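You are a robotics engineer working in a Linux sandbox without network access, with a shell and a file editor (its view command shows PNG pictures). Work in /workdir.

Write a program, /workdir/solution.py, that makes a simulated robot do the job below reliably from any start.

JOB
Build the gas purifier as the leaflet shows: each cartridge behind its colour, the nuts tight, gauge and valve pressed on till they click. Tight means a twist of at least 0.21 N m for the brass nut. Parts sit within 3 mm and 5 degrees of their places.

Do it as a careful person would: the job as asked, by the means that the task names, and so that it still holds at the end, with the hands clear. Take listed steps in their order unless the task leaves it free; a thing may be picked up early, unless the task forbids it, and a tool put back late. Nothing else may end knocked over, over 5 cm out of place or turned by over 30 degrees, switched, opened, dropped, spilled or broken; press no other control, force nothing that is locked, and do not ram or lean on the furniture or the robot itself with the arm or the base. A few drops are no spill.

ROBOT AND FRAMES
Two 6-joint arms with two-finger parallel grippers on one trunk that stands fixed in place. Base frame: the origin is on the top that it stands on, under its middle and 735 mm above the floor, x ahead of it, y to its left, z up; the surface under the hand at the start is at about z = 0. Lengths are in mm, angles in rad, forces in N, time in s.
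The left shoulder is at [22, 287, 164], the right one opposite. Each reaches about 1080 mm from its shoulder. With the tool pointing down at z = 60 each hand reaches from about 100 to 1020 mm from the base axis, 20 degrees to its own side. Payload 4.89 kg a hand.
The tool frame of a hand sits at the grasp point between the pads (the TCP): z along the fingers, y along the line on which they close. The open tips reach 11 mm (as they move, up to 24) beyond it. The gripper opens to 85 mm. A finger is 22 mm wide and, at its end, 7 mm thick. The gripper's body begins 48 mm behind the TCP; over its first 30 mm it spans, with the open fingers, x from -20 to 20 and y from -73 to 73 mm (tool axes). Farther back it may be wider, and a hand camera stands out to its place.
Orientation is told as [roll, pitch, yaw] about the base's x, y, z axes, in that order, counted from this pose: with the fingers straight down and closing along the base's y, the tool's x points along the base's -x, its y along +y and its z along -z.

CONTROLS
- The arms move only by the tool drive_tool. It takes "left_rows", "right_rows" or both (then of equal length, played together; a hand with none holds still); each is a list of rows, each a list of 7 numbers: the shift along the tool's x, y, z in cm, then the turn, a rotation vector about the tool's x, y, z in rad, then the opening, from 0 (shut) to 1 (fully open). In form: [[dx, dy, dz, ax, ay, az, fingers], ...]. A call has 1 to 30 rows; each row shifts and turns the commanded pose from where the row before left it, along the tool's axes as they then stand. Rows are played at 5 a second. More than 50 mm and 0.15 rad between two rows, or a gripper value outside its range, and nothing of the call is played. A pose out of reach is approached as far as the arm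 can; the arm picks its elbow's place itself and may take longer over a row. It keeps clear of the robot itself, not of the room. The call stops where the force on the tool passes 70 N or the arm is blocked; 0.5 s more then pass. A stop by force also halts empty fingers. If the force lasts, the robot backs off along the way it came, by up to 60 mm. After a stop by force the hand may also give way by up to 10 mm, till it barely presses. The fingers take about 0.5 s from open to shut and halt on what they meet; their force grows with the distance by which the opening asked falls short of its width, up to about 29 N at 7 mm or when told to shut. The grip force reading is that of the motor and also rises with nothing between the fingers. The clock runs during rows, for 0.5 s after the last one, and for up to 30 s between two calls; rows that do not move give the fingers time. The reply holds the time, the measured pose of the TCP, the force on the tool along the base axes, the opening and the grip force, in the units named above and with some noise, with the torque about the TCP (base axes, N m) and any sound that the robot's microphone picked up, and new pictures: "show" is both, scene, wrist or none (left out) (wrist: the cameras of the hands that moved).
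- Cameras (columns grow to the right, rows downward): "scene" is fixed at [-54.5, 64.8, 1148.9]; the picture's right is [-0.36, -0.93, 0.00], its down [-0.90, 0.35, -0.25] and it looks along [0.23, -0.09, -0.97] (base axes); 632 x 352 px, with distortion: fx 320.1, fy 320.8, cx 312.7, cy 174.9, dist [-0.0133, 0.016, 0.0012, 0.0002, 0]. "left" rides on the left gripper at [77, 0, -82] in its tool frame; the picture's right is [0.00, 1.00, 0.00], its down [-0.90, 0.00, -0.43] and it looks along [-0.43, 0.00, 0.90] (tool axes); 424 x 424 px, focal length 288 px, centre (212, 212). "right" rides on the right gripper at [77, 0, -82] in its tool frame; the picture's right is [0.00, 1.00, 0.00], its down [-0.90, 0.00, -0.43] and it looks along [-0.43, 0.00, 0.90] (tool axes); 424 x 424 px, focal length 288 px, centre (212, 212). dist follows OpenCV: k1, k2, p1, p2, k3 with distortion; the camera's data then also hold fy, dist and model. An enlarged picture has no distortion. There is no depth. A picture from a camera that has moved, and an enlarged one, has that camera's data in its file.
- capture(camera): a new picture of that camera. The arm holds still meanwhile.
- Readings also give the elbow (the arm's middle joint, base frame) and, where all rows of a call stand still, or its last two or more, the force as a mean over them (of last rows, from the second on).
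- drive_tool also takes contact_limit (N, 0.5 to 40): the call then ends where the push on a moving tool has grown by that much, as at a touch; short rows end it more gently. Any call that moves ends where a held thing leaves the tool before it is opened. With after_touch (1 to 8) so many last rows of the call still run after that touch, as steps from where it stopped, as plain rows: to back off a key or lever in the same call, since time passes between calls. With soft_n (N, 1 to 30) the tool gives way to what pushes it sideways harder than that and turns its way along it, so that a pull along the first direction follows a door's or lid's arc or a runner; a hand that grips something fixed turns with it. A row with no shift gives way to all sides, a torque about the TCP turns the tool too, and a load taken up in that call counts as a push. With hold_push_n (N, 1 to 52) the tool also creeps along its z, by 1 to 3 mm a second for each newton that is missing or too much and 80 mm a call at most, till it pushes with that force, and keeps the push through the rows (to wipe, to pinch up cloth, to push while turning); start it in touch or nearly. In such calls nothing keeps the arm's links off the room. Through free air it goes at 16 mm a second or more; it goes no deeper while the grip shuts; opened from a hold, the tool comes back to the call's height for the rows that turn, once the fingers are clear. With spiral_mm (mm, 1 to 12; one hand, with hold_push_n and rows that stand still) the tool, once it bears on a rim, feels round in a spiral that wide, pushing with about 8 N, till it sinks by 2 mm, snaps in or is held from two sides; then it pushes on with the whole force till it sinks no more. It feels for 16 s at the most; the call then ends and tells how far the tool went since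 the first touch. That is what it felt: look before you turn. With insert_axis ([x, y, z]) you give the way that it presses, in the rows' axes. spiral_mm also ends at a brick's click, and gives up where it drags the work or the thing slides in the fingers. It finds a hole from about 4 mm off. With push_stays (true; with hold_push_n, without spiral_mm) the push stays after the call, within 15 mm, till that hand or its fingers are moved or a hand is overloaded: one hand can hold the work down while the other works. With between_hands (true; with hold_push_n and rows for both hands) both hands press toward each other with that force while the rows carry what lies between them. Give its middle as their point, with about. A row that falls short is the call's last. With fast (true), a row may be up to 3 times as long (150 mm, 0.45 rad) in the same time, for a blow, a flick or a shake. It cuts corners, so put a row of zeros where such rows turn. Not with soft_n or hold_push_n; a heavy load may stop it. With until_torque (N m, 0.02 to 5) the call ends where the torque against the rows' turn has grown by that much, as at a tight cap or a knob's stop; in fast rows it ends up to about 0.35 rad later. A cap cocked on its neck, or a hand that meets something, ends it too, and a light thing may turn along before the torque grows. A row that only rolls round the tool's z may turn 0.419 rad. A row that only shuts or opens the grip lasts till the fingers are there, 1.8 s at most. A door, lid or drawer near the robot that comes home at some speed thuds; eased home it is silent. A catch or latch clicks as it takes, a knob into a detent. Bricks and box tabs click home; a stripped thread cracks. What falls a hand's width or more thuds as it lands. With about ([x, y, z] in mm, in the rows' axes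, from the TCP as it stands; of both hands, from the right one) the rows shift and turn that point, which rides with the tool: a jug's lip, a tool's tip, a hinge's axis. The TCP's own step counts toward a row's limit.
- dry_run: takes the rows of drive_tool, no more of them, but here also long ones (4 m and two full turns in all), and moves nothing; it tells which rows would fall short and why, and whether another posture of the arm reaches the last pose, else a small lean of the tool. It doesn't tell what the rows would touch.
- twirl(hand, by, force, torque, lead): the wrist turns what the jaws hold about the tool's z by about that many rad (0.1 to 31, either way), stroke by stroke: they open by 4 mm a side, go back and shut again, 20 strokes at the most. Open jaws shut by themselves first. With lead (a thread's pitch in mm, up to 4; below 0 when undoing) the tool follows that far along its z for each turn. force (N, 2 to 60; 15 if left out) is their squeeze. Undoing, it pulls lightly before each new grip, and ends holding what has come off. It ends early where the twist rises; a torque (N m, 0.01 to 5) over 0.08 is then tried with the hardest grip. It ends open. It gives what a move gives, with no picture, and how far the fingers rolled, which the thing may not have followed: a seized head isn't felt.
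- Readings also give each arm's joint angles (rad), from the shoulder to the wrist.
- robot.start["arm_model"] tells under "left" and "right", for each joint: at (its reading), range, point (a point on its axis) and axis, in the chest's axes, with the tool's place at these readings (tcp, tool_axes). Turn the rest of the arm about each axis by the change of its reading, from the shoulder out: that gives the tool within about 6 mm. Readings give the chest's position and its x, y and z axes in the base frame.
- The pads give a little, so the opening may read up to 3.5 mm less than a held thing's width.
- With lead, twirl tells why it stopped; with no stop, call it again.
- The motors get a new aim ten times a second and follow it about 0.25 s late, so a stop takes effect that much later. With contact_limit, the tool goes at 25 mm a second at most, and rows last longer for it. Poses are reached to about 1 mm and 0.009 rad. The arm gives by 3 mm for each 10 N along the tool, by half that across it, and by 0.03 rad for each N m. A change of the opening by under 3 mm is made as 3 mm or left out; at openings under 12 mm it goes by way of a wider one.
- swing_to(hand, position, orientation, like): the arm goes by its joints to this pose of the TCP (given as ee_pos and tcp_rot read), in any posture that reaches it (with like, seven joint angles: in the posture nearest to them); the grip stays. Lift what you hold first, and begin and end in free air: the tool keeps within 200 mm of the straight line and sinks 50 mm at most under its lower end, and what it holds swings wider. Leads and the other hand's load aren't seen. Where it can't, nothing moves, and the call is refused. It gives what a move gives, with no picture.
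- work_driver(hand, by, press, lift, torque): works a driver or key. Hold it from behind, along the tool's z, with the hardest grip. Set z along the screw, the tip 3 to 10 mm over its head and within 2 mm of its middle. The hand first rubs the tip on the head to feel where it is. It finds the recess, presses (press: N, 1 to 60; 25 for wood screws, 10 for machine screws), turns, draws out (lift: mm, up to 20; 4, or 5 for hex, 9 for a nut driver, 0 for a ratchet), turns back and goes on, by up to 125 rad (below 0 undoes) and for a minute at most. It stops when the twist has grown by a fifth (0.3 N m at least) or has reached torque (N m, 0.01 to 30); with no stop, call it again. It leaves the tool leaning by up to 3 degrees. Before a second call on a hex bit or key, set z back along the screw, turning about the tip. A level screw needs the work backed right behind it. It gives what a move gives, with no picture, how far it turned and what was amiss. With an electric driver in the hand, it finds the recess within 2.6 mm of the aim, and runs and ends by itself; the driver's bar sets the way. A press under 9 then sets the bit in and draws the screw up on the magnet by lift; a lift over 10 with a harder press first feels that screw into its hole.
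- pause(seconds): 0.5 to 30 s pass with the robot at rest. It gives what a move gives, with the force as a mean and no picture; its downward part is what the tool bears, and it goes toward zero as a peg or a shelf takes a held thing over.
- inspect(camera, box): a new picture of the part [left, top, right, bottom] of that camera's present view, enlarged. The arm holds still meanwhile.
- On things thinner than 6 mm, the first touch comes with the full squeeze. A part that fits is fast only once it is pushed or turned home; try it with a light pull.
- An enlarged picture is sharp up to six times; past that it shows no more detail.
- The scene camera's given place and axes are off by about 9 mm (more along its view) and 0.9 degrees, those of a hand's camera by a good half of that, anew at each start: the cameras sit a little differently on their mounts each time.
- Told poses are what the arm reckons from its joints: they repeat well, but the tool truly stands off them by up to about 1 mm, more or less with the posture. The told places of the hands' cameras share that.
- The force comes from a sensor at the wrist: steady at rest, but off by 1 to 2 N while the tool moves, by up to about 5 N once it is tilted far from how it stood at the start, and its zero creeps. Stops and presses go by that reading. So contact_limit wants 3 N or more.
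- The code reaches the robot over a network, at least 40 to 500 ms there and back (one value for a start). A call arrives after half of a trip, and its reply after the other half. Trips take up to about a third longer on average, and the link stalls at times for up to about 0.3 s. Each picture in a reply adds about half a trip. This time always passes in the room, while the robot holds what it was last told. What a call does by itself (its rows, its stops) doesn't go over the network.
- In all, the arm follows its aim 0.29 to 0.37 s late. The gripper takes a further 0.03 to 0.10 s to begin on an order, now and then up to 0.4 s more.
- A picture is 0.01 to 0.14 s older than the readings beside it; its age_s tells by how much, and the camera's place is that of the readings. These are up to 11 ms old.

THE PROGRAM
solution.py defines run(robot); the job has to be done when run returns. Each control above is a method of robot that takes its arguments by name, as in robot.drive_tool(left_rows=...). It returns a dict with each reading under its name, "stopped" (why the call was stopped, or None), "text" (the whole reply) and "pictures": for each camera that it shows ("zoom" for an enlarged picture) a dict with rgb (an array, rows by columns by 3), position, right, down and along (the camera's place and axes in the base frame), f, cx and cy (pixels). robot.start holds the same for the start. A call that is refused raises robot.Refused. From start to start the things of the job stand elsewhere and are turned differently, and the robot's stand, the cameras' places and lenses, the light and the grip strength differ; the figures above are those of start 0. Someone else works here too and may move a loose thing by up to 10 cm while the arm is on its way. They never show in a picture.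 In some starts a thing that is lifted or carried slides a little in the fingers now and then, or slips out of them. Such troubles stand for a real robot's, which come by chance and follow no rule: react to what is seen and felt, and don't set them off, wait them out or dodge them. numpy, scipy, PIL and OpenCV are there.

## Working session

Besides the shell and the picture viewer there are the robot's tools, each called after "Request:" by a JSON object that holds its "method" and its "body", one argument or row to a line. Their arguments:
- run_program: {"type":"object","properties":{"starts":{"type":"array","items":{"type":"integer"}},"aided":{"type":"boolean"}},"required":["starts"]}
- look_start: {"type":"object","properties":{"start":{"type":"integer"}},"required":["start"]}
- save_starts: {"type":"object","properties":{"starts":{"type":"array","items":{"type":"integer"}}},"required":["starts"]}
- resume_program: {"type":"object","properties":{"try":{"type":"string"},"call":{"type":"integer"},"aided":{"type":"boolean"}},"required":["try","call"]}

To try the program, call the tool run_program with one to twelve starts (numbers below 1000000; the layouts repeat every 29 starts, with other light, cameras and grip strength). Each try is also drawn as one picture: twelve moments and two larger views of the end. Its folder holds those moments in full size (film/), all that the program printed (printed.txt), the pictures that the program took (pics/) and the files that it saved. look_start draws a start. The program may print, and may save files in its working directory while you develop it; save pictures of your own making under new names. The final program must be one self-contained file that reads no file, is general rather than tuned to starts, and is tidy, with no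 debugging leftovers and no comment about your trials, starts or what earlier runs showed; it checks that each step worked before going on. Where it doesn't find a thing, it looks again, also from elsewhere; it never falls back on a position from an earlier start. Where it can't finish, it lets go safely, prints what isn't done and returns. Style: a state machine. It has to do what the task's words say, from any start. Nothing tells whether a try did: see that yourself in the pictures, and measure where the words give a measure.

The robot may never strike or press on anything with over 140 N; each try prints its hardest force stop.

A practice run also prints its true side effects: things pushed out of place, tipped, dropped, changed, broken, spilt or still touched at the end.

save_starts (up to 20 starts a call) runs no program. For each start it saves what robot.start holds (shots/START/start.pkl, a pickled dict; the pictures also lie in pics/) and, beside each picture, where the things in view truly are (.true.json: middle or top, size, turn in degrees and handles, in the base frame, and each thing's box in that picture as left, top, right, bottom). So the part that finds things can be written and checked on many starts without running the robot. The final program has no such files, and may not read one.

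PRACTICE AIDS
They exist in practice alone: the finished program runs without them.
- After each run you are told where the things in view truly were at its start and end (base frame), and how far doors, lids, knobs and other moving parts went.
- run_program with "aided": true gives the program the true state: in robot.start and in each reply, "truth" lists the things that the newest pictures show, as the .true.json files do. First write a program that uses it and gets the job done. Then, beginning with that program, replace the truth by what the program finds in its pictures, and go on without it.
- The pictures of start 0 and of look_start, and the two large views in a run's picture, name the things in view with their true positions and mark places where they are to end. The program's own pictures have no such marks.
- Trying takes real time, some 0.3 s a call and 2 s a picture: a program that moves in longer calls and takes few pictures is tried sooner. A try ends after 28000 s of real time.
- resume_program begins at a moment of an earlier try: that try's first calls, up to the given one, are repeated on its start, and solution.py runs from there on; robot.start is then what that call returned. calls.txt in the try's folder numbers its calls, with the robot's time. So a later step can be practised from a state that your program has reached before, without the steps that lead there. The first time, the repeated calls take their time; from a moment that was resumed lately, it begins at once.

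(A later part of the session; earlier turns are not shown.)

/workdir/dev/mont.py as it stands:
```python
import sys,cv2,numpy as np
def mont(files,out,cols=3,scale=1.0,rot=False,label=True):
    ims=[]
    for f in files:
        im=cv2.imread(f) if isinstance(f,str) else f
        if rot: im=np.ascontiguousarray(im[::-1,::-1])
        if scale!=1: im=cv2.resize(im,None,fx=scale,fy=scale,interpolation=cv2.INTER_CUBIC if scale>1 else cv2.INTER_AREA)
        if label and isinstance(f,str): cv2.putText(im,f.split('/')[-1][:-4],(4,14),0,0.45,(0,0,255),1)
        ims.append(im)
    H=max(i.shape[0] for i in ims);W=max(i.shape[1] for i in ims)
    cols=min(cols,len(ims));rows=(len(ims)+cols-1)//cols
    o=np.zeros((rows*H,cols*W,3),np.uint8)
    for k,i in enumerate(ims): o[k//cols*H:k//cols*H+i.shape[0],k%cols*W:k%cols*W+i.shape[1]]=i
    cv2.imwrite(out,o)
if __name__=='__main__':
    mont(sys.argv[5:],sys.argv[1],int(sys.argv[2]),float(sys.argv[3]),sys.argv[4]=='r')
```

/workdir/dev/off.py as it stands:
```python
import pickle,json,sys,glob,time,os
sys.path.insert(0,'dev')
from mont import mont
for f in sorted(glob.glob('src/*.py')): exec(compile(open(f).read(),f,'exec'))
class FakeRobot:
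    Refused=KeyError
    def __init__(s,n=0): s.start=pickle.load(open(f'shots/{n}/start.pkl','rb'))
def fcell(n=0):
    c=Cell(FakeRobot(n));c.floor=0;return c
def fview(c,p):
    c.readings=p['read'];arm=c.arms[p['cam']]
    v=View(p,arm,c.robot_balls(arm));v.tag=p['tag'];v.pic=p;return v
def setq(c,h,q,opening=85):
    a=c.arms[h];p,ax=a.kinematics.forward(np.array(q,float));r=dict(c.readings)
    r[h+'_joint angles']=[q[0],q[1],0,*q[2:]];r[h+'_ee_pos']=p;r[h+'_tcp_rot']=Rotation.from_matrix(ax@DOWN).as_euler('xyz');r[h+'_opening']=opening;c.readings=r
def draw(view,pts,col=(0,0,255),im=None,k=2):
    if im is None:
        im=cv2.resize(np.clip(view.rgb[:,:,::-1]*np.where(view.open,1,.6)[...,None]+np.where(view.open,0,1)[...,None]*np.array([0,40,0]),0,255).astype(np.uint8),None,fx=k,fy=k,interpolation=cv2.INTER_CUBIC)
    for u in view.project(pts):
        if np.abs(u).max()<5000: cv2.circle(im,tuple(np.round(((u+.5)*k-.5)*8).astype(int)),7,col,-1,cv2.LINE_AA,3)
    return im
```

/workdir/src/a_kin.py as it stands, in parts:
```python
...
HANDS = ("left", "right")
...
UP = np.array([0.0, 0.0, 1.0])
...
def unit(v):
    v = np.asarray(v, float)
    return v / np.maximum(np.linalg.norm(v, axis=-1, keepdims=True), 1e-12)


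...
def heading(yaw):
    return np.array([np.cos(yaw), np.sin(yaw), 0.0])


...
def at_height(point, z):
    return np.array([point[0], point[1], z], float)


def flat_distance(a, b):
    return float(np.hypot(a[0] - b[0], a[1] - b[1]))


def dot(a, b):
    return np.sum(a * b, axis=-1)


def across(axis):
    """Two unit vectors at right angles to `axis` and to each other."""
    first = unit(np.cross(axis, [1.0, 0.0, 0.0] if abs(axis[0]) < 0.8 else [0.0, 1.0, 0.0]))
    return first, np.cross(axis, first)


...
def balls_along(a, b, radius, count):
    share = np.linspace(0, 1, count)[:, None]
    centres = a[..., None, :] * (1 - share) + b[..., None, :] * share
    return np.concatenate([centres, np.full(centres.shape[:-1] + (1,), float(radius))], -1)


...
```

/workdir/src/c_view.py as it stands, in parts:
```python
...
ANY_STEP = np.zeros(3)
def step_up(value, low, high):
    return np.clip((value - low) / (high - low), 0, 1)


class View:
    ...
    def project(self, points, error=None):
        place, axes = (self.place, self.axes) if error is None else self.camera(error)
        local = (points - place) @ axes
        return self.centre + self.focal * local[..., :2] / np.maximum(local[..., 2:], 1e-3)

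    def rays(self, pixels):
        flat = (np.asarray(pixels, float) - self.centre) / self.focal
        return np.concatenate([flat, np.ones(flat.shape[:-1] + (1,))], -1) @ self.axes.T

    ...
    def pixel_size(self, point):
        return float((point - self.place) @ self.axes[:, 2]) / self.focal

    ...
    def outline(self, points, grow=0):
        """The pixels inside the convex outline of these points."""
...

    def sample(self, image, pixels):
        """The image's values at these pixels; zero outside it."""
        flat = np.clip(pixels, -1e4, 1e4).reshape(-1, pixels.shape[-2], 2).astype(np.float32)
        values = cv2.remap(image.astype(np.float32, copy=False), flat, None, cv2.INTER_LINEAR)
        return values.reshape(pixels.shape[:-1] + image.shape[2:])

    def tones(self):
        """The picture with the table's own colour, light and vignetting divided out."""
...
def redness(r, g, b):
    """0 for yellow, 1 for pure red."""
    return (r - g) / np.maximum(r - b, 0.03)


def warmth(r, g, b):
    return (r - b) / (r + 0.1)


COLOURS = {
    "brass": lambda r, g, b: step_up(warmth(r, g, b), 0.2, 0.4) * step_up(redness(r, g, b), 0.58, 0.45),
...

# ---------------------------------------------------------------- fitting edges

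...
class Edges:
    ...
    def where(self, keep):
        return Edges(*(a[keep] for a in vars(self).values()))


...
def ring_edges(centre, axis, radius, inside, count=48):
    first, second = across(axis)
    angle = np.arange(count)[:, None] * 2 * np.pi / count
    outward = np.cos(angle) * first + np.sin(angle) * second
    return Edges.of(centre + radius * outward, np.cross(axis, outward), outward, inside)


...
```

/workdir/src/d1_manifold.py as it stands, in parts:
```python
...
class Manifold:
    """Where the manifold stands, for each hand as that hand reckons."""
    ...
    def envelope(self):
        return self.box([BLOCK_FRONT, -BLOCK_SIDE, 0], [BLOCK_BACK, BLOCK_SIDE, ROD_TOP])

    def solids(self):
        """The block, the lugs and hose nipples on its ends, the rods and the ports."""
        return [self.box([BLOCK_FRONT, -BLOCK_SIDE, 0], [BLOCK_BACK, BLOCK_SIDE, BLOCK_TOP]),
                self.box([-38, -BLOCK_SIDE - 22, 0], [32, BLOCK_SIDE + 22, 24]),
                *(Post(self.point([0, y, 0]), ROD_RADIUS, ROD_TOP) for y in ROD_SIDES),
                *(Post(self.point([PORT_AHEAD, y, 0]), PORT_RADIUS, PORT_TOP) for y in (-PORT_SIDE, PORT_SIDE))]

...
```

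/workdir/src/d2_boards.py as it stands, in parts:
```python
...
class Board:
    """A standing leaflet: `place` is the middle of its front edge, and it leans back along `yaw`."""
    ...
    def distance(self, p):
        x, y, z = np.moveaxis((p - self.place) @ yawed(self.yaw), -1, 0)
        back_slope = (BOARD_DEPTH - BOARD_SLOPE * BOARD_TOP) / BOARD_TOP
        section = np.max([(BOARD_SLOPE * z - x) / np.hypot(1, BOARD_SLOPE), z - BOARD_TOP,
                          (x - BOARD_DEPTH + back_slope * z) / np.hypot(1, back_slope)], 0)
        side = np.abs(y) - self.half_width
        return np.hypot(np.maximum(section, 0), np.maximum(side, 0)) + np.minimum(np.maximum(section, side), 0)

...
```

View /workdir/v/a.png

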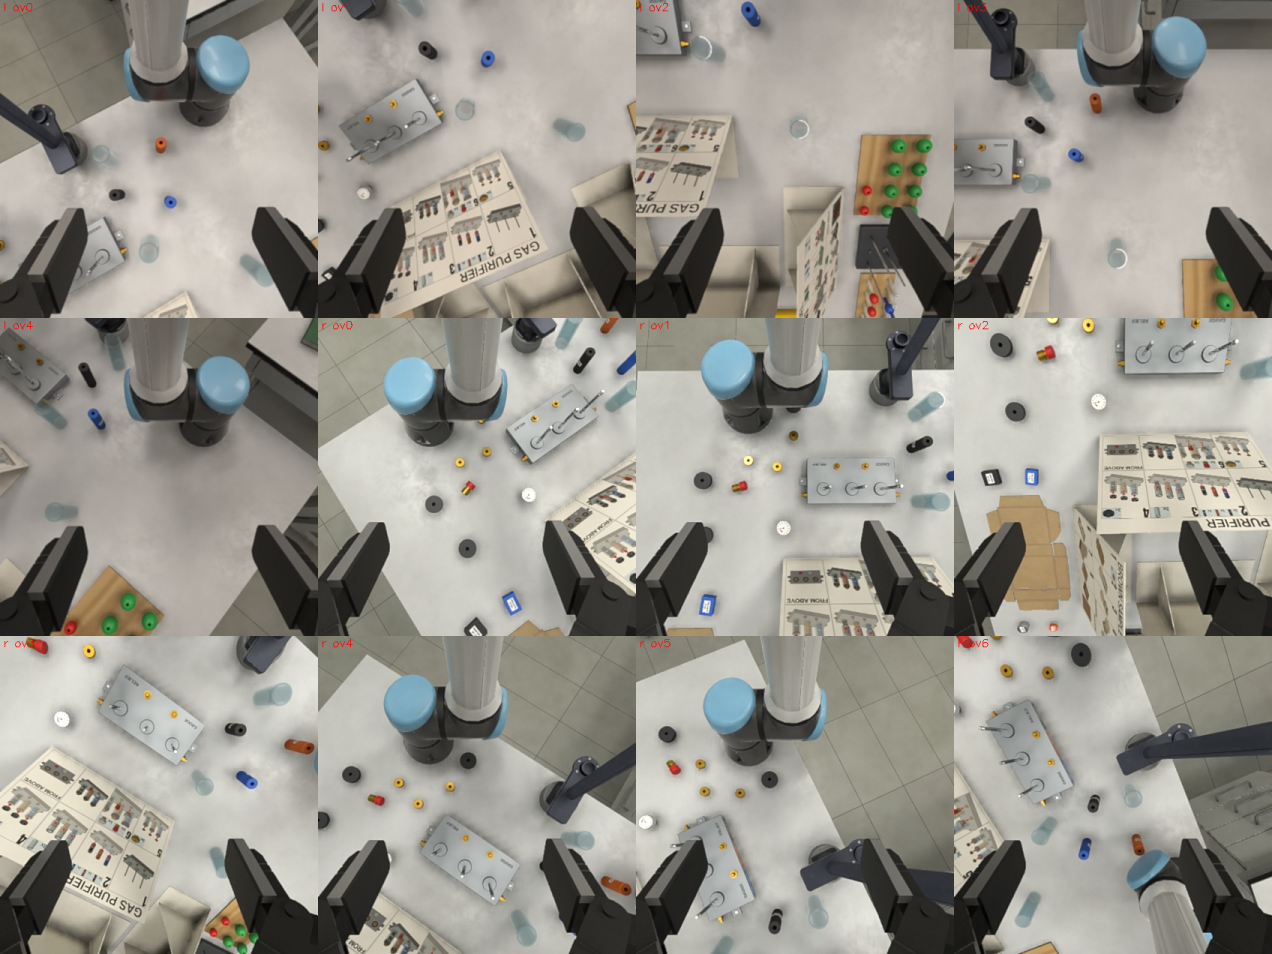

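```bash
cd /workdir && cat > src/d3_parts.py <<'E'


# ---------------------------------------------------------------- the parts

@dataclass(frozen=True)
class Drum:
    """A cylinder on a part's axis, from `low` to `high` over the part's foot."""
    low: float
    high: float
    radius: float
    colour: str
    face: str = ""


@dataclass(frozen=True)
class Kind:
    """A part's shape from its foot up, with its widest drum last, and its seat on the manifold."""
    name: str
    drums: tuple
    bore: float
    grip: float
    seat: float
    lying_pitch: float = 0.0

    @property
    def height(self):
        return self.drums[-1].high

    @property
    def radius(self):
        return self.drums[-1].radius


CARTRIDGES = {colour: Kind(f"{name} cartridge", (Drum(0, 84, 15, colour),), 4.8, 68.0, 38.0)
              for name, colour in (("drying", "blue"), ("oxygen", "orange"), ("carbon", "black"))}
SLEEVE = Kind("sleeve", (Drum(0, 100, 23.5, "clear"),), 20.0, 82.0, 30.0)
LID = Kind("lid", (Drum(0, 7, 19.5, "black"), Drum(7, 21, 25, "black")), 5.0, 14.0, 123.0)
NUT = Kind("brass nut", (Drum(0, 5, 9, "brass"), Drum(5, 17, 14, "brass")), 3.8, 11.0, 144.0)
GAUGE = Kind("gauge", (Drum(0, 17.5, 11.5, "brass"), Drum(17.5, 36, 20, "steel", "dial")), 0.0, 27.0, 35.0, 0.42)
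VALVE = Kind("relief valve", (Drum(0, 17, 11.5, "brass"), Drum(17, 24, 9, "brass"), Drum(24, 40, 14, "red")),
             0.0, 32.0, 35.0, 0.1)
ALL_PARTS = [*CARTRIDGES.values(), *[SLEEVE, LID, NUT] * 3, GAUGE, VALVE]


@dataclass(eq=False)
class Part:
    """One part, with its axis running from its foot to its top."""
    kind: Kind
    foot: np.ndarray
    axis: np.ndarray
    fitted: bool = False

    @staticmethod
    def resting(kind, place, axis):
        """The part as it rests on the table with its middle over `place`."""
        flat = np.sqrt(max(1 - axis[2] ** 2, 0.0))
        lowest = min(end * axis[2] - drum.radius * flat for drum in kind.drums for end in (drum.low, drum.high))
        return Part(kind, at_height(at_height(place, 0) - axis * kind.height / 2, -lowest), np.array(axis, float))

    def at(self, height):
        return self.foot + height * self.axis

    @property
    def middle(self):
        return self.at(self.kind.height / 2)

    @property
    def upright(self):
        return self.axis[2] > 0.9

    @property
    def lying(self):
        return abs(self.axis[2]) <= 0.9

    def distance(self, p):
        along = (p - self.middle) @ self.axis
        side = np.sqrt(np.maximum(dot(p - self.middle, p - self.middle) - along ** 2, 0)) - self.kind.radius
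        over = np.abs(along) - self.kind.height / 2
        return np.hypot(np.maximum(side, 0), np.maximum(over, 0)) + np.minimum(np.maximum(side, over), 0)

    def corners(self):
        return np.vstack([ring_edges(self.at(end), self.axis, self.kind.radius, ANY_STEP, 16).points
                          for end in (0, self.kind.height)])

    def balls(self):
        radius, height = self.kind.radius, self.kind.height
        inset = min(radius / 2, height / 2)
        return balls_along(self.at(inset), self.at(height - inset), np.hypot(radius, inset), 2 + int(height / 25))

    def colours_along(self, eye, rays):
        """The colour that each ray from the eye meets on the part, or '' if it misses."""
        start, speed = (eye - self.foot) @ self.axis, rays @ self.axis
        offset, drift = eye - self.at(start), rays - speed[:, None] * self.axis
        speed = np.where(np.abs(speed) < 1e-9, 1e-9, speed)
        rate = np.maximum(dot(drift, drift), 1e-12)
        closest = -(drift @ offset) / rate
        colours, nearest = np.full(len(rays), "", "U8"), np.full(len(rays), np.inf)
        for drum in self.kind.drums:
            half = np.sqrt(np.maximum(closest ** 2 - (offset @ offset - drum.radius ** 2) / rate, 0))
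            first, last = np.sort([(drum.low - start) / speed, (drum.high - start) / speed], 0)
            entry = np.maximum(first, closest - half)
            hit = (entry < np.minimum(last, closest + half)) & (entry < nearest)
            on_top = (first > closest - half) & (speed < 0)
            colours[hit] = np.where(on_top, drum.face or drum.colour, drum.colour)[hit]
            nearest[hit] = entry[hit]
        return colours


def lying_axis(kind, yaw):
    return np.cos(kind.lying_pitch) * heading(yaw) + np.sin(kind.lying_pitch) * UP
E
cat > dev/data.py <<'E'
exec(open('dev/off.py').read())
NAMES={'drying cartridge':CARTRIDGES['blue'],'oxygen cartridge':CARTRIDGES['orange'],'carbon cartridge':CARTRIDGES['black'],'column sleeve':SLEEVE,'column lid':LID,'brass nut':NUT,'pressure gauge':GAUGE,'relief valve':VALVE}
def true_parts(things):
    out=[]
    for t in things:
        if t['name'] in NAMES:
            c=np.array(t['centre'])
            if not any(o.kind is NAMES[t['name']] and np.linalg.norm(o.middle-c)<8 for o in out):
                k=NAMES[t['name']];p=Part(k,c-UP*k.height/2,UP.copy());p.t=t
                if not t.get('tilt') and c[2]<k.height/2+2: p.foot[2]=0
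                out.append(p)
    return out
def load(run,cal=None,tags=None):
    S=pickle.load(open(f'runs/{run}/shots.pkl','rb'));C=pickle.load(open(f'runs/{cal or run}/cal.pkl','rb'))
    c=fcell(0)
    for h in HANDS: c.arms[h].mount_error=C['err'][h]
    c.manifold=Manifold(C['values']);c.manifold.by_hand=C['by_hand'];c.boards=[Board(**b) for b in C['boards'] if 'yaw' in b][:1]
    V=[fview(c,p) for p in S if tags is None or p['tag'].startswith(tags)]
    T=true_parts([t for p in S for t in (p['truth'] or [])])
    return c,V,T
RUNS=[f'016_start{n}' for n in (116,117,118,119,120,121,123,125,126)]
E
cat > /tmp/t.py <<'E'
exec(open('dev/data.py').read())
from collections import defaultdict
D=defaultdict(list)
for r in RUNS:
    c,V,T=load(r,tags='ov');print(r,len(T),[p.t for p in T if p.t.get('tilt')])
    for v in V:
        for p in T:
            if p.t.get('tilt'): continue
            m=v.outline(p.corners(),6)
            if not m.any() or not v.open[m].all() or m[0].any() or m[-1].any() or m[:,0].any() or m[:,-1].any(): continue
            if any((v.outline(b.corners())&m).any() for b in c.boards+[c.manifold.envelope()]): continue
            ys,xs=np.nonzero(m);col=p.colours_along(v.place,v.rays(np.stack([xs,ys],1)))
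            t=v.tones()[ys,xs]
            for n in set(col):
                mm=np.zeros(m.shape,np.uint8);mm[ys[col==n],xs[col==n]]=1;mm=cv2.erode(mm,np.ones((3,3)))>0
                if mm.sum()>3: D[p.kind.name,n].append(np.median(v.tones()[mm],0))
for k,a in sorted(D.items()):
    a=np.array(a);r,g,b=a.T
    f=lambda x:np.percentile(x,[1,10,50,90,99]).round(2).tolist()
    print(k,len(a),'L',f(a.max(1)),'warm',f(warmth(r,g,b)),'red',f(redness(r,g,b)) if k[1] in('brass','red','orange') else '','cy',f(((g+b)/2-r)/(g+.1)) if k[1] in('clear','') else '','bl',f((b-(r+g)/2)/(b+.1)) if k[1]=='blue' else '')
E
python3 /tmp/t.py
```

```text
016_start116 14 [{'name': 'relief valve', 'centre': [296.0, -439.0, 14.0], 'size': [28.0, 28.0, 40.0], 'yaw': -75.0, 'tilt': 84, 'foot_top_z': [-3.0, 30.0]}]
016_start117 14 [{'name': 'relief valve', 'centre': [461.0, -259.0, 14.0], 'size': [28.0, 28.0, 40.0], 'yaw': 92.0, 'tilt': 84, 'foot_top_z': [-3.0, 30.0]}]
016_start118 14 []
016_start119 14 []
016_start120 14 []
016_start121 15 []
016_start123 14 [{'name': 'relief valve', 'centre': [472.0, -359.0, 14.0], 'size': [28.0, 28.0, 40.0], 'yaw': 45.0, 'tilt': 84, 'foot_top_z': [-3.0, 30.0]}]
016_start125 14 [{'name': 'relief valve', 'centre': [323.0, -409.0, 14.0], 'size': [28.0, 28.0, 40.0], 'yaw': 163.0, 'tilt': 84, 'foot_top_z': [-3.0, 30.0]}]
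016_start126 14 []
('brass nut', np.str_('')) 137 L [0.81, 0.86, 0.92, 0.97, 1.0] warm [-0.01, 0.0, 0.01, 0.01, 0.02] red  cy [-0.01, -0.01, -0.0, -0.0, 0.0] bl 
('brass nut', np.str_('brass')) 137 L [0.52, 0.77, 0.97, 1.14, 1.26] warm [0.2, 0.51, 0.58, 0.61, 0.62] red [0.03, 0.18, 0.29, 0.31, 0.33] cy  bl 
('carbon cartridge', np.str_('')) 40 L [0.87, 0.89, 0.93, 0.98, 1.02] warm [-0.01, -0.0, 0.0, 0.0, 0.01] red  cy [-0.01, -0.0, -0.0, 0.0, 0.01] bl 
('carbon cartridge', np.str_('black')) 40 L [0.2, 0.23, 0.32, 0.35, 0.37] warm [-0.01, -0.0, 0.01, 0.03, 0.03] red  cy  bl 
('drying cartridge', np.str_('')) 47 L [0.83, 0.86, 0.92, 0.97, 1.0] warm [-0.02, -0.01, -0.01, -0.0, 0.0] red  cy [-0.0, -0.0, 0.01, 0.01, 0.01] bl 
('drying cartridge', np.str_('blue')) 47 L [0.63, 0.66, 0.81, 0.96, 1.02] warm [-1.5, -1.34, -1.16, -0.94, -0.84] red  cy  bl [0.38, 0.41, 0.46, 0.49, 0.51]
('gauge', np.str_('')) 46 L [0.78, 0.84, 0.9, 0.92, 0.96] warm [-0.01, -0.01, -0.0, 0.0, 0.01] red  cy [-0.0, -0.0, -0.0, 0.01, 0.01] bl 
('gauge', np.str_('dial')) 46 L [1.09, 1.11, 1.17, 1.22, 1.28] warm [-0.04, -0.02, 0.02, 0.03, 0.04] red  cy  bl 
('gauge', np.str_('steel')) 16 L [0.68, 0.69, 0.71, 0.74, 0.74] warm [-0.03, -0.02, -0.01, 0.01, 0.01] red  cy  bl 
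('lid', np.str_('')) 122 L [0.78, 0.85, 0.91, 0.94, 0.96] warm [-0.01, -0.01, -0.0, 0.01, 0.01] red  cy [-0.01, -0.0, -0.0, 0.01, 0.01] bl 
('lid', np.str_('black')) 122 L [0.31, 0.35, 0.41, 0.45, 0.49] warm [-0.05, -0.04, -0.02, -0.0, 0.0] red  cy  bl 
('oxygen cartridge', np.str_('')) 49 L [0.81, 0.88, 0.92, 0.97, 0.99] warm [-0.0, 0.0, 0.01, 0.02, 0.02] red  cy [-0.02, -0.02, -0.01, -0.0, -0.0] bl 
('oxygen cartridge', np.str_('orange')) 49 L [0.69, 0.73, 0.88, 1.03, 1.07] warm [0.52, 0.55, 0.61, 0.62, 0.65] red [0.61, 0.63, 0.65, 0.68, 0.68] cy  bl 
('relief valve', np.str_('')) 28 L [0.73, 0.85, 0.93, 0.95, 0.96] warm [-0.01, -0.0, 0.0, 0.01, 0.01] red  cy [-0.01, -0.01, -0.0, -0.0, 0.0] bl 
('relief valve', np.str_('brass')) 11 L [0.54, 0.55, 0.59, 0.62, 0.68] warm [0.21, 0.27, 0.48, 0.52, 0.52] red [0.32, 0.34, 0.37, 0.45, 0.47] cy  bl 
('relief valve', np.str_('red')) 28 L [0.87, 0.94, 1.02, 1.05, 1.07] warm [0.53, 0.55, 0.59, 0.62, 0.66] red [0.99, 1.0, 1.0, 1.0, 1.01] cy  bl 
('sleeve', np.str_('')) 100 L [0.92, 0.96, 0.98, 1.01, 1.02] warm [-0.01, -0.0, 0.0, 0.0, 0.01] red  cy [-0.01, -0.0, -0.0, 0.0, 0.01] bl 
('sleeve', np.str_('clear')) 100 L [0.74, 0.79, 0.84, 0.89, 0.98] warm [-0.15, -0.12, -0.08, -0.03, -0.0] red  cy [0.0, 0.03, 0.07, 0.1, 0.12] bl 
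```

```bash
cd /workdir && python3 - <<'E'
s=open('src/c_view.py').read()
a=s.index('COLOURS = {');b=s.index('# ---------------------------------------------------------------- fitting edges')
s=s[:a]+'''def greyness(r, g, b):
    return step_up((np.maximum(np.maximum(r, g), b) - np.minimum(np.minimum(r, g), b)) / (g + 0.1), 0.16, 0.08)


def cyan(r, g, b):
    return step_up(((g + b) / 2 - r) / (g + 0.1), 0.012, 0.05)


COLOURS = {
    "brass": lambda r, g, b: step_up(warmth(r, g, b), 0.15, 0.35) * step_up(redness(r, g, b), 0.58, 0.45),
    "orange": lambda r, g, b: (step_up(warmth(r, g, b), 0.25, 0.45) * step_up(redness(r, g, b), 0.45, 0.56)
                               * step_up(redness(r, g, b), 0.88, 0.76)),
    "red": lambda r, g, b: step_up(warmth(r, g, b), 0.22, 0.4) * step_up(redness(r, g, b), 0.8, 0.92),
    "blue": lambda r, g, b: step_up((b - (r + g) / 2) / (b + 0.1), 0.2, 0.36),
    "black": lambda r, g, b: step_up(np.maximum(np.maximum(r, g), b), 0.68, 0.5) * step_up(abs(r - b), 0.18, 0.1),
    "clear": lambda r, g, b: cyan(r, g, b) * step_up(g, 0.3, 0.45) * step_up((b - g) / (g + 0.1), 0.2, 0.12),
    "dial": lambda r, g, b: step_up(g, 1.03, 1.09) * greyness(r, g, b),
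    "steel": lambda r, g, b: step_up(g, 0.97, 0.88) * step_up(g, 0.25, 0.4) * greyness(r, g, b),
    "table": lambda r, g, b: (step_up(g, 0.45, 0.65) * step_up(g, 1.1, 1.04) * greyness(r, g, b)
                              * (1 - cyan(r, g, b))),
}


'''+s[b:]
old='''    def sample(self, image, pixels):'''
new='''    def without(self, things):
        """The pixels that show neither the robot nor these things."""
        usable = self.open.copy()
        for thing in things:
            usable &= ~self.outline(thing.corners(), 1)
        return usable.astype(np.float32)

    def sample(self, image, pixels):'''
s=s.replace(old,new)
open('src/c_view.py','w').write(s)
s=open('src/b_space.py').read()
old='''        return np.hypot(np.maximum(side, 0), np.maximum(over, 0)) + np.minimum(np.maximum(side, over), 0)


@dataclass(eq=False)
class Bar:'''
new='''        return corner_distance(side, over)

    def corners(self):
        return np.array([at_height(self.place, z) + 1.1 * self.radius * heading(k * np.pi / 4)
                         for k in range(8) for z in (0.0, self.top)])


@dataclass(eq=False)
class Bar:'''
assert old in s
s=s.replace(old,new).replace('''@dataclass(eq=False)
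class Post:''','''def corner_distance(first, second):
    """Signed distance to a solid from the signed distances to two of its faces at right angles."""
    return np.hypot(np.maximum(first, 0), np.maximum(second, 0)) + np.minimum(np.maximum(first, second), 0)


@dataclass(eq=False)
class Post:''')
open('src/b_space.py','w').write(s)
s=open('src/d2_boards.py').read()
s=s.replace('''        side = np.abs(y) - self.half_width
        return np.hypot(np.maximum(section, 0), np.maximum(side, 0)) + np.minimum(np.maximum(section, side), 0)''','''        return corner_distance(section, np.abs(y) - self.half_width)''')
open('src/d2_boards.py','w').write(s)
s=open('src/d3_parts.py').read()
s=s.replace('''        over = np.abs(along) - self.kind.height / 2
        return np.hypot(np.maximum(side, 0), np.maximum(over, 0)) + np.minimum(np.maximum(side, over), 0)''','''        return corner_distance(side, np.abs(along) - self.kind.height / 2)''')
open('src/d3_parts.py','w').write(s)
E
cat > src/d4_finding.py <<'E'


# ---------------------------------------------------------------- finding parts

GRID_STEP = 4.0
TABLE_GRID = np.stack(np.meshgrid(np.arange(-100, 1060, GRID_STEP), np.arange(-760, 760, GRID_STEP),
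                                  indexing="ij"), -1)
NO_SHIFT = np.zeros((1, 3))
GOOD_LIKENESS = 0.4


def likeness_in(view, usable, part, shifts):
    """How like the part each shifted place looks, from -1 to 1, and how much of it shows."""
    sight = part.middle - view.place
    if sight @ view.axes[:, 2] < 0.55 * np.linalg.norm(sight):
        return np.zeros(len(shifts)), np.zeros(len(shifts))
    spacing = part.kind.radius / 4
    steps = np.arange(-12, 13) * spacing if part.kind.height < 50 else np.arange(-18, 19) * spacing
    first, second = across(unit(sight))
    screen = part.middle + steps[:, None, None] * first + steps[None, :, None] * second
    colours = part.colours_along(view.place, screen.reshape(-1, 3) - view.place).reshape(screen.shape[:2])
    inside = colours != ""
    round_it = cv2.dilate(inside.astype(np.uint8), cv2.getStructuringElement(cv2.MORPH_ELLIPSE, (5, 5))) > 0
    colours[round_it & ~inside] = "table"
    agreeing, shown = np.zeros((2, 2, len(shifts)))
    for colour in np.unique(colours[round_it]):
        pixels = view.project(screen[colours == colour] + shifts[:, None])
        weights = view.sample(usable, pixels)
        agreeing[int(colour == "table")] += dot(weights, view.sample(view.colour(colour), pixels))
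        shown[int(colour == "table")] += weights.sum(1)
    share = shown[0] / inside.sum() * shown[1] / (round_it & ~inside).sum()
    return (agreeing / np.maximum(shown, 1e-6)).sum(0) - 1, share / max(view.pixel_size(part.middle), 1.0)


def likeness(masked_views, part, shifts=NO_SHIFT):
    scores, weights = np.moveaxis([likeness_in(view, usable, part, shifts) for view, usable in masked_views], 1, 0)
    return (scores * weights).sum(0) / (weights.sum(0) + 0.15)


def colour_spots(masked_views, colour, z, count):
    """The places at this height where the views agree most on a patch of this colour."""
    points = np.concatenate([TABLE_GRID, np.full(TABLE_GRID.shape[:2] + (1,), z)], -1).astype(np.float32)
    total, weight = 0.0, 0.3
    for view, usable in masked_views:
        pixels = view.project(points)
        seen = view.sample(usable, pixels)
        found = seen * view.sample(view.colour(colour), pixels)
        near, wide = (cv2.blur(found, (n, n)) / (cv2.blur(seen, (n, n)) + 1e-3) for n in (5, 25))
        total, weight = total + seen * (near - wide), weight + seen
    evidence = cv2.GaussianBlur(total / weight, (0, 0), 1.0)
    peaks = (evidence == ndimage.maximum_filter(evidence, 9)) & (evidence > 0.12)
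    return points[peaks][np.argsort(-evidence[peaks])[:count]].astype(float)


def settle_on(masked_views, kind, spot, axes):
    """The best resting pose near `spot` of the part's widest drum, of those with these axes."""
    widest = kind.drums[-1]
    offset = (kind.height - widest.low - widest.high) / 2
    best, best_score = None, -np.inf
    steps = np.array([[x, y, 0.0] for x in range(-2, 3) for y in range(-2, 3)])
    for axis in axes:
        part = Part.resting(kind, spot + offset * axis, axis)
        for size in (kind.height / 12, 1.5):
            scores = likeness(masked_views, part, size * steps)
            part.foot = part.foot + size * steps[scores.argmax()]
            if scores.max() < 0.15:
                break
        if scores.max() > best_score:
            best, best_score = part, scores.max()
    return best, best_score


def rests_of(kind):
    """The ways a part can rest: groups of axes, each with a handicap for being unusual."""
    both_ends_alike = len(kind.drums) == 1
    yaws = np.arange(0, np.pi if both_ends_alike else 2 * np.pi, np.pi / 8)
    rests = [([UP], 0.0), ([lying_axis(kind, yaw) for yaw in yaws], 0.0 if kind is VALVE else 0.1)]
    return rests if both_ends_alike else rests + [([-UP], 0.1)]


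def sight_parts(views, kinds, known, fixed):
    """Finds as many of these kinds of part as show in the views, clear of the `known` parts."""
    masked_views = [(view, view.without(fixed + known)) for view in views]
    guesses = []
    for kind in dict.fromkeys(kinds):
        widest = kind.drums[-1]
        for axes, handicap in rests_of(kind):
            sample = Part.resting(kind, np.zeros(3), axes[0])
            on_top = widest.face and sample.upright
            colour = widest.face if on_top else widest.colour if not widest.face else kind.drums[0].colour
            z = sample.at(widest.high if on_top else (widest.low + widest.high) / 2)[2]
            for spot in colour_spots(masked_views, colour, z, kinds.count(kind) + 9):
                shown = [likeness_in(*pair, Part.resting(kind, spot, axes[0]), NO_SHIFT)[1][0] for pair in masked_views]
                part, score = settle_on([masked_views[k] for k in np.argsort(shown)[-5:]], kind, spot, axes)
                guesses.append((score - handicap, part))
    found, wanted = [], list(kinds)
    for score, part in sorted(guesses, key=lambda guess: -guess[0]):
        core = np.array([part.at(part.kind.height * share) for share in (0.2, 0.5, 0.8)])
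        free = all(thing.distance(core).min() > 0.5 * part.kind.radius for thing in fixed + known + found)
        part.score = score
        if score > GOOD_LIKENESS and free and part.kind in wanted:
            wanted.remove(part.kind)
            found.append(part)
    sight_parts.guesses = guesses
    return found
E
cat > dev/t_det.py <<'E'
exec(open('dev/data.py').read())
runs=sys.argv[1:] or RUNS
for r in runs:
    c,V,T=load(r,tags='ov');t=time.time()
    F=sight_parts(V,ALL_PARTS,[],c.boards+c.manifold.solids())
    s=f'{r} {time.time()-t:.0f}s n={len(F)}: '
    for p in F:
        e=min(flat_distance(p.middle,q.middle) for q in T if q.kind is p.kind)
        s+=f"{p.kind.name[:4]}{'' if p.upright else '*' if p.lying else '^'} {p.score:.2f}/{e:.0f}{'!!'+str(p.middle.round()) if e>6 else ''} "
    print(s)
    print('   missed',[(q.kind.name,q.middle.round().tolist()) for q in T if not any(p.kind is q.kind and flat_distance(p.middle,q.middle)<8 for p in F)],
      'false',[(p.kind.name[:5],round(sc,2),p.middle.round().tolist()) for sc,p in sorted(sight_parts.guesses,key=lambda g:-g[0]) if min(flat_distance(p.middle,q.middle) for q in T)>25][:3],
      'confused',[(p.kind.name[:5],round(sc,2),round(p.axis[2],1)) for sc,p in sorted(sight_parts.guesses,key=lambda g:-g[0]) if any(flat_distance(p.middle,q.middle)<25 and q.kind is not p.kind for q in T)][:3])
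E
python3 dev/t_det.py
```

```text
016_start116 10s n=14: lid 0.87/2 carb 0.83/1 lid 0.82/1 lid 0.80/2 gaug 0.78/0 slee 0.78/1 slee 0.77/1 slee 0.76/1 bras 0.70/1 bras 0.67/0 oxyg 0.58/0 reli* 0.58/1 bras 0.54/1 dryi 0.50/1 
   missed [] false [('gauge', np.float64(0.33), [723.0, 260.0, 18.0]), ('lid', np.float64(0.3), [614.0, -629.0, 10.0]), ('brass', np.float64(0.28), [564.0, 485.0, 8.0])] confused [('gauge', np.float64(0.58), np.float64(-1.0)), ('carbo', np.float64(0.52), np.float64(1.0)), ('lid', np.float64(0.52), np.float64(0.0))]
016_start117 10s n=14: lid 0.85/0 lid 0.83/1 lid 0.83/2 carb 0.81/1 slee 0.78/1 slee 0.76/1 slee 0.72/2 bras 0.70/1 bras 0.68/1 bras 0.66/2 gaug 0.62/2 oxyg 0.62/2 reli* 0.58/1 dryi 0.43/1 
   missed [] false [('sleev', np.float64(0.39), [545.0, 350.0, 24.0]), ('gauge', np.float64(0.32), [-46.0, -221.0, 18.0]), ('lid', np.float64(0.3), [605.0, -476.0, 25.0])] confused [('gauge', np.float64(0.6), np.float64(-1.0)), ('gauge', np.float64(0.59), np.float64(-1.0)), ('gauge', np.float64(0.56), np.float64(-1.0))]
016_start118 10s n=14: lid 0.86/2 lid 0.85/3 carb 0.83/0 lid 0.78/1 slee 0.75/0 slee 0.72/0 bras 0.71/1 bras 0.69/1 slee 0.66/1 gaug 0.63/1 reli 0.61/1 oxyg 0.60/1 bras 0.51/2 dryi 0.42/1 
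   missed [] false [('lid', np.float64(0.38), [808.0, -214.0, 10.0]), ('carbo', np.float64(0.35), [807.0, -221.0, 15.0]), ('lid', np.float64(0.35), [614.0, -582.0, 10.0])] confused [('gauge', np.float64(0.58), np.float64(-1.0)), ('gauge', np.float64(0.57), np.float64(-1.0)), ('lid', np.float64(0.53), np.float64(0.0))]
016_start119 8s n=14: lid 0.86/0 lid 0.83/2 lid 0.82/1 carb 0.81/1 gaug 0.76/2 bras 0.71/2 slee 0.70/1 bras 0.70/1 bras 0.68/1 slee 0.65/1 oxyg 0.65/0 reli 0.62/1 slee 0.57/1 dryi 0.50/1 
   missed [] false [('lid', np.float64(0.29), [605.0, -524.0, 25.0]), ('gauge', np.float64(0.28), [-41.0, -218.0, 18.0]), ('lid', np.float64(0.26), [614.0, -527.0, 10.0])] confused [('gauge', np.float64(0.58), np.float64(-1.0)), ('gauge', np.float64(0.57), np.float64(-1.0)), ('gauge', np.float64(0.57), np.float64(-1.0))]
016_start120 8s n=14: lid 0.84/2 lid 0.84/1 lid 0.83/3 slee 0.82/0 slee 0.80/1 carb 0.79/2 gaug 0.77/0 slee 0.76/2 bras 0.69/1 bras 0.66/1 bras 0.62/1 reli 0.60/2 oxyg 0.58/1 dryi 0.46/0 
   missed [] false [('lid', np.float64(0.36), [614.0, -630.0, 10.0]), ('lid', np.float64(0.31), [874.0, 518.0, 10.0]), ('gauge', np.float64(0.3), [418.0, -364.0, 18.0])] confused [('gauge', np.float64(0.58), np.float64(-1.0)), ('gauge', np.float64(0.58), np.float64(-1.0)), ('gauge', np.float64(0.52), np.float64(-1.0))]
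016_start121 10s n=14: lid 0.83/1 lid 0.81/1 lid 0.79/2 carb 0.76/0 slee 0.76/2 slee 0.72/1 bras 0.68/2 bras 0.66/2 oxyg 0.60/0 bras 0.58/2 gaug 0.54/2 slee 0.52/2 reli 0.50/1 dryi 0.42/0 
   missed [('sleeve', [226.0, 331.0, 50.0])] false [('lid', np.float64(0.36), [808.0, -238.0, 10.0]), ('lid', np.float64(0.34), [803.0, -238.0, 25.0]), ('lid', np.float64(0.32), [613.0, -582.0, 10.0])] confused [('gauge', np.float64(0.62), np.float64(-1.0)), ('gauge', np.float64(0.58), np.float64(-1.0)), ('gauge', np.float64(0.55), np.float64(-1.0))]
016_start123 8s n=13: lid 0.86/0 lid 0.86/1 lid 0.84/1 carb 0.76/2 slee 0.76/1 slee 0.73/3 bras 0.71/1 bras 0.71/1 bras 0.68/0 gaug 0.66/2 oxyg 0.60/1 reli* 0.58/1 dryi 0.51/2 
   missed [('sleeve', [185.0, -126.0, 50.0])] false [('lid', np.float64(0.36), [1060.0, 342.0, 10.0]), ('lid', np.float64(0.33), [614.0, -582.0, 10.0]), ('lid', np.float64(0.29), [786.0, 402.0, 25.0])] confused [('gauge', np.float64(0.6), np.float64(-1.0)), ('gauge', np.float64(0.56), np.float64(-1.0)), ('lid', np.float64(0.55), np.float64(1.0))]
016_start125 10s n=14: lid 0.85/1 carb 0.83/0 lid 0.81/2 slee 0.79/1 gaug 0.78/1 bras 0.69/1 slee 0.68/1 lid 0.67/3 bras 0.66/1 oxyg 0.63/0 reli* 0.57/1 slee 0.56/0 dryi 0.50/1 bras 0.48/1 
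   missed [] false [('gauge', np.float64(0.34), [-40.0, -217.0, 18.0]), ('brass', np.float64(0.31), [564.0, 485.0, 8.0]), ('lid', np.float64(0.28), [618.0, -626.0, 10.0])] confused [('gauge', np.float64(0.6), np.float64(-1.0)), ('gauge', np.float64(0.53), np.float64(-1.0)), ('lid', np.float64(0.5), np.float64(0.0))]
016_start126 10s n=14: lid 0.86/2 lid 0.85/1 lid 0.84/1 carb 0.83/1 slee 0.77/1 gaug 0.71/2 bras 0.70/1 bras 0.70/1 bras 0.68/3 slee 0.66/1 slee 0.66/1 oxyg 0.62/1 reli 0.61/1 dryi 0.49/1 
   missed [] false [('lid', np.float64(0.37), [614.0, -586.0, 10.0]), ('gauge', np.float64(0.3), [648.0, -94.0, 18.0]), ('lid', np.float64(0.3), [609.0, -569.0, 25.0])] confused [('gauge', np.float64(0.59), np.float64(-1.0)), ('gauge', np.float64(0.57), np.float64(-1.0)), ('carbo', np.float64(0.53), np.float64(1.0))]
```

```bash
cd /workdir && python3 - <<'E'
s=open('src/d4_finding.py').read()
a=s.index('    spacing = part.kind.radius / 4');b=s.index('def likeness(')
s=s[:a]+'''    spacing = max(part.kind.radius / 5, 3.0)
    half = int(np.hypot(part.kind.radius, part.kind.height / 2) / spacing) + 5
    steps = np.arange(-half, half + 1) * spacing
    first, second = across(unit(sight))
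    screen = part.middle + steps[:, None, None] * first + steps[None, :, None] * second
    colours = part.colours_along(view.place, screen.reshape(-1, 3) - view.place).reshape(screen.shape[:2])
    inside = colours != ""
    off = ndimage.distance_transform_edt(~inside)
    round_it = (off > 1.5) & (off < 3.2)
    colours[round_it] = "table"
    agreeing, shown = np.zeros((2, 2, len(shifts)))
    for colour in np.unique(colours[inside | round_it]):
        pixels = view.project(screen[colours == colour] + shifts[:, None])
        weights = view.sample(usable, pixels)
        agreeing[int(colour == "table")] += dot(weights, view.sample(view.colour(colour), pixels))
        shown[int(colour == "table")] += weights.sum(1)
    share = shown[0] / inside.sum() * shown[1] / round_it.sum()
    return (agreeing / np.maximum(shown, 1e-6)).sum(0) - 1, share / max(view.pixel_size(part.middle), 1.0)


'''+s[b:]
open('src/d4_finding.py','w').write(s)
s=open('src/c_view.py').read()
s=s.replace('step_up(g, 0.97, 0.88) * step_up(g, 0.25, 0.4)','step_up(g, 0.88, 0.78) * step_up(g, 0.3, 0.5)')
open('src/c_view.py','w').write(s)
s=open('dev/t_det.py').read()
s=s.replace('round(sc,2)','round(float(sc),2)').replace('round(p.axis[2],1)','round(float(p.axis[2]),1)').replace('.round().tolist()','.astype(int).tolist()[:2]')
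open('dev/t_det.py','w').write(s)
E
python3 dev/t_det.py
```

```text
016_start116 12s n=14: bras 0.87/1 lid 0.87/2 lid 0.84/1 bras 0.82/0 carb 0.81/1 slee 0.81/1 lid 0.81/2 slee 0.80/1 gaug 0.77/0 dryi 0.75/1 oxyg 0.74/0 slee 0.74/1 bras 0.73/1 reli* 0.71/2 
   missed [] false [('lid', 0.42, [614, -630]), ('brass', 0.4, [566, 488]), ('lid', 0.34, [612, -628])] confused [('carbo', 0.62, 1.0), ('carbo', 0.62, 1.0), ('lid', 0.61, 0.0)]
016_start117 12s n=14: bras 0.88/1 bras 0.86/1 carb 0.84/1 lid 0.84/0 bras 0.83/1 lid 0.82/2 lid 0.82/2 slee 0.81/1 slee 0.81/1 oxyg 0.77/1 slee 0.75/1 dryi 0.70/1 reli* 0.69/1 gaug 0.61/3 
   missed [] false [('sleev', 0.48, [548, 351]), ('lid', 0.39, [610, -482]), ('brass', 0.35, [565, 640])] confused [('lid', 0.61, 0.0), ('carbo', 0.58, 1.0), ('carbo', 0.57, 1.0)]
016_start118 11s n=14: bras 0.88/1 bras 0.88/1 lid 0.86/2 lid 0.85/3 carb 0.82/0 slee 0.79/0 lid 0.78/1 reli 0.76/1 slee 0.76/0 oxyg 0.75/1 slee 0.70/1 dryi 0.69/0 bras 0.64/1 gaug 0.64/2 
   missed [] false [('lid', 0.46, [614, -582]), ('lid', 0.44, [811, -214]), ('carbo', 0.38, [807, -221])] confused [('lid', 0.64, 0.0), ('carbo', 0.56, 1.0), ('carbo', 0.54, 1.0)]
016_start119 12s n=14: bras 0.89/1 bras 0.89/2 bras 0.88/1 lid 0.86/0 lid 0.84/1 carb 0.82/1 oxyg 0.81/0 lid 0.80/1 dryi 0.79/1 reli 0.78/1 gaug 0.74/2 slee 0.73/1 slee 0.70/1 slee 0.57/1 
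   missed [] false [('lid', 0.42, [614, -530]), ('lid', 0.33, [608, -532]), ('brass', 0.33, [566, 589])] confused [('carbo', 0.66, 1.0), ('lid', 0.59, 0.0), ('carbo', 0.56, 1.0)]
016_start120 11s n=14: slee 0.87/0 bras 0.85/1 lid 0.84/3 lid 0.84/2 lid 0.83/3 slee 0.83/1 bras 0.82/1 carb 0.81/2 slee 0.80/1 bras 0.78/1 gaug 0.75/2 reli 0.73/2 oxyg 0.70/1 dryi 0.70/0 
   missed [] false [('lid', 0.43, [614, -630]), ('brass', 0.34, [566, 489]), ('lid', 0.34, [874, 518])] confused [('carbo', 0.58, 1.0), ('lid', 0.57, 0.0), ('carbo', 0.56, 1.0)]
016_start121 11s n=14: bras 0.84/2 bras 0.84/2 lid 0.84/1 lid 0.82/1 slee 0.81/2 lid 0.81/1 oxyg 0.76/0 slee 0.76/1 carb 0.75/0 bras 0.74/2 reli 0.65/1 dryi 0.65/0 slee 0.55/2 gaug 0.51/2 
   missed [('sleeve', [226, 331])] false [('lid', 0.43, [807, -237]), ('lid', 0.42, [614, -582]), ('lid', 0.39, [800, -236])] confused [('carbo', 0.6, 1.0), ('lid', 0.58, 0.0), ('gauge', 0.55, -1.0)]
016_start123 10s n=13: bras 0.88/1 lid 0.86/0 lid 0.86/0 lid 0.85/2 bras 0.84/1 bras 0.84/0 carb 0.81/2 slee 0.79/1 dryi 0.77/2 slee 0.76/3 oxyg 0.75/1 reli* 0.73/1 gaug 0.67/1 
   missed [('sleeve', [185, -126])] false [('lid', 0.45, [1062, 341]), ('lid', 0.44, [614, -582]), ('lid', 0.35, [612, -580])] confused [('lid', 0.62, 0.0), ('carbo', 0.59, 1.0), ('carbo', 0.58, 1.0)]
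016_start125 11s n=14: lid 0.85/1 bras 0.84/1 carb 0.83/0 bras 0.83/1 slee 0.82/1 lid 0.82/2 oxyg 0.79/0 lid 0.77/3 reli* 0.73/0 gaug 0.73/3 slee 0.71/2 dryi 0.70/1 bras 0.63/1 slee 0.59/2 
   missed [] false [('brass', 0.42, [565, 488]), ('gauge', 0.38, [-41, -217]), ('lid', 0.36, [617, -626])] confused [('carbo', 0.59, 1.0), ('lid', 0.59, 0.0), ('carbo', 0.52, 1.0)]
016_start126 11s n=14: bras 0.87/1 lid 0.86/2 lid 0.86/1 lid 0.85/1 bras 0.85/3 carb 0.84/1 slee 0.82/1 bras 0.81/1 oxyg 0.77/1 reli 0.77/3 dryi 0.75/1 slee 0.71/2 gaug 0.70/2 slee 0.69/2 
   missed [] false [('lid', 0.48, [614, -586]), ('brass', 0.38, [566, 538]), ('lid', 0.35, [610, -579])] confused [('carbo', 0.64, 1.0), ('lid', 0.62, 0.0), ('carbo', 0.59, 1.0)]
```

```bash
cd /workdir && python3 - <<'E'
import pickle,glob,sys,cv2
sys.path.insert(0,'dev')
from mont import mont
ims=[]
for r in ('010','011','012','013','014','015'):
    try: S=pickle.load(open(f'runs/{r}_start8/shots.pkl','rb'))
    except Exception as e: print(r,e);continue
    print(r,[(k,p['tag'],round(p['f'])) for k,p in enumerate(S)])
    for k,p in enumerate(S):
        if not p['tag'].startswith(('ov','cal')) and r!='010':
            im=p['rgb'][:,:,::-1].copy();cv2.putText(im,f"{r} {k} {p['tag']}",(4,24),0,.8,(0,0,255),2);ims.append(im)
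print(len(ims));mont(ims[:30],'v/a.png',6,0.55)
E
```

```text
010 [(0, 'ov0', 288), (1, 'ov1', 288), (2, 'ov2', 288), (3, 'ov3', 288), (4, 'ov0', 288), (5, 'ov1', 288), (6, 'ov2', 288), (7, 'ov3', 288), (8, 'cal0', 418), (9, 'cal1', 368), (10, 'cal2', 470), (11, 'cal3', 330), (12, 'cal4', 330), (13, 'cal5', 330), (14, 'cal6', 470), (15, 'cal7', 368), (16, 'hover', 288), (17, 'hoverz', 788), (18, 'down', 288), (19, 'grip', 288), (20, 'lift', 288), (21, 'over', 288), (22, 'overz', 1209)]
011 [(0, 'cartover', 288), (1, 'cartdown', 288), (2, 'cartdone', 288), (3, 'slvhover', 288), (4, 'slvhoverz', 808), (5, 'slvgrip', 288), (6, 'slvlift', 288), (7, 'slvover', 288), (8, 'slvdown', 288), (9, 'slvdone', 288), (10, 'lidhover', 288), (11, 'lidhoverz', 731), (12, 'lidgrip', 288), (13, 'lidlift', 288), (14, 'lidover', 288), (15, 'liddown', 288), (16, 'liddone', 288), (17, 'nuthover', 288), (18, 'nuthoverz', 731), (19, 'nutgrip', 288), (20, 'nutlift', 288), (21, 'nutover', 288)]
012 [(0, 'lidhover', 288), (1, 'lidhoverz', 731), (2, 'lidgrip', 288), (3, 'lidlift', 288), (4, 'lidover', 288), (5, 'liddown', 288), (6, 'liddone', 288), (7, 'liddonez', 1071), (8, 'nuthover', 288), (9, 'nuthoverz', 731), (10, 'nutgrip', 288), (11, 'nutlift', 288), (12, 'nutover', 288), (13, 'nutdownz', 904)]
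013 [(0, 'tw0', 891), (1, 'tw1', 891), (2, 'tw2', 878), (3, 'tw3', 866), (4, 'tw4', 860), (5, 'tw5', 854), (6, 'done', 1163)]
014 [(0, 'tw0', 854), (1, 'tw1', 854), (2, 'done', 1174)]
015 [(0, 'ghover', 288), (1, 'ghoverz', 744), (2, 'ggrip', 288), (3, 'glift', 288), (4, 'gover', 288), (5, 'gdown', 288), (6, 'gpushz', 682), (7, 'gdonez', 1185), (8, 'vhover', 288), (9, 'vhoverz', 754), (10, 'vgrip', 288), (11, 'vlift', 288), (12, 'vover', 288), (13, 'vdown', 288), (14, 'vpushz', 694), (15, 'vdonez', 1174), (16, 'end0', 545), (17, 'end1', 545)]
64
```

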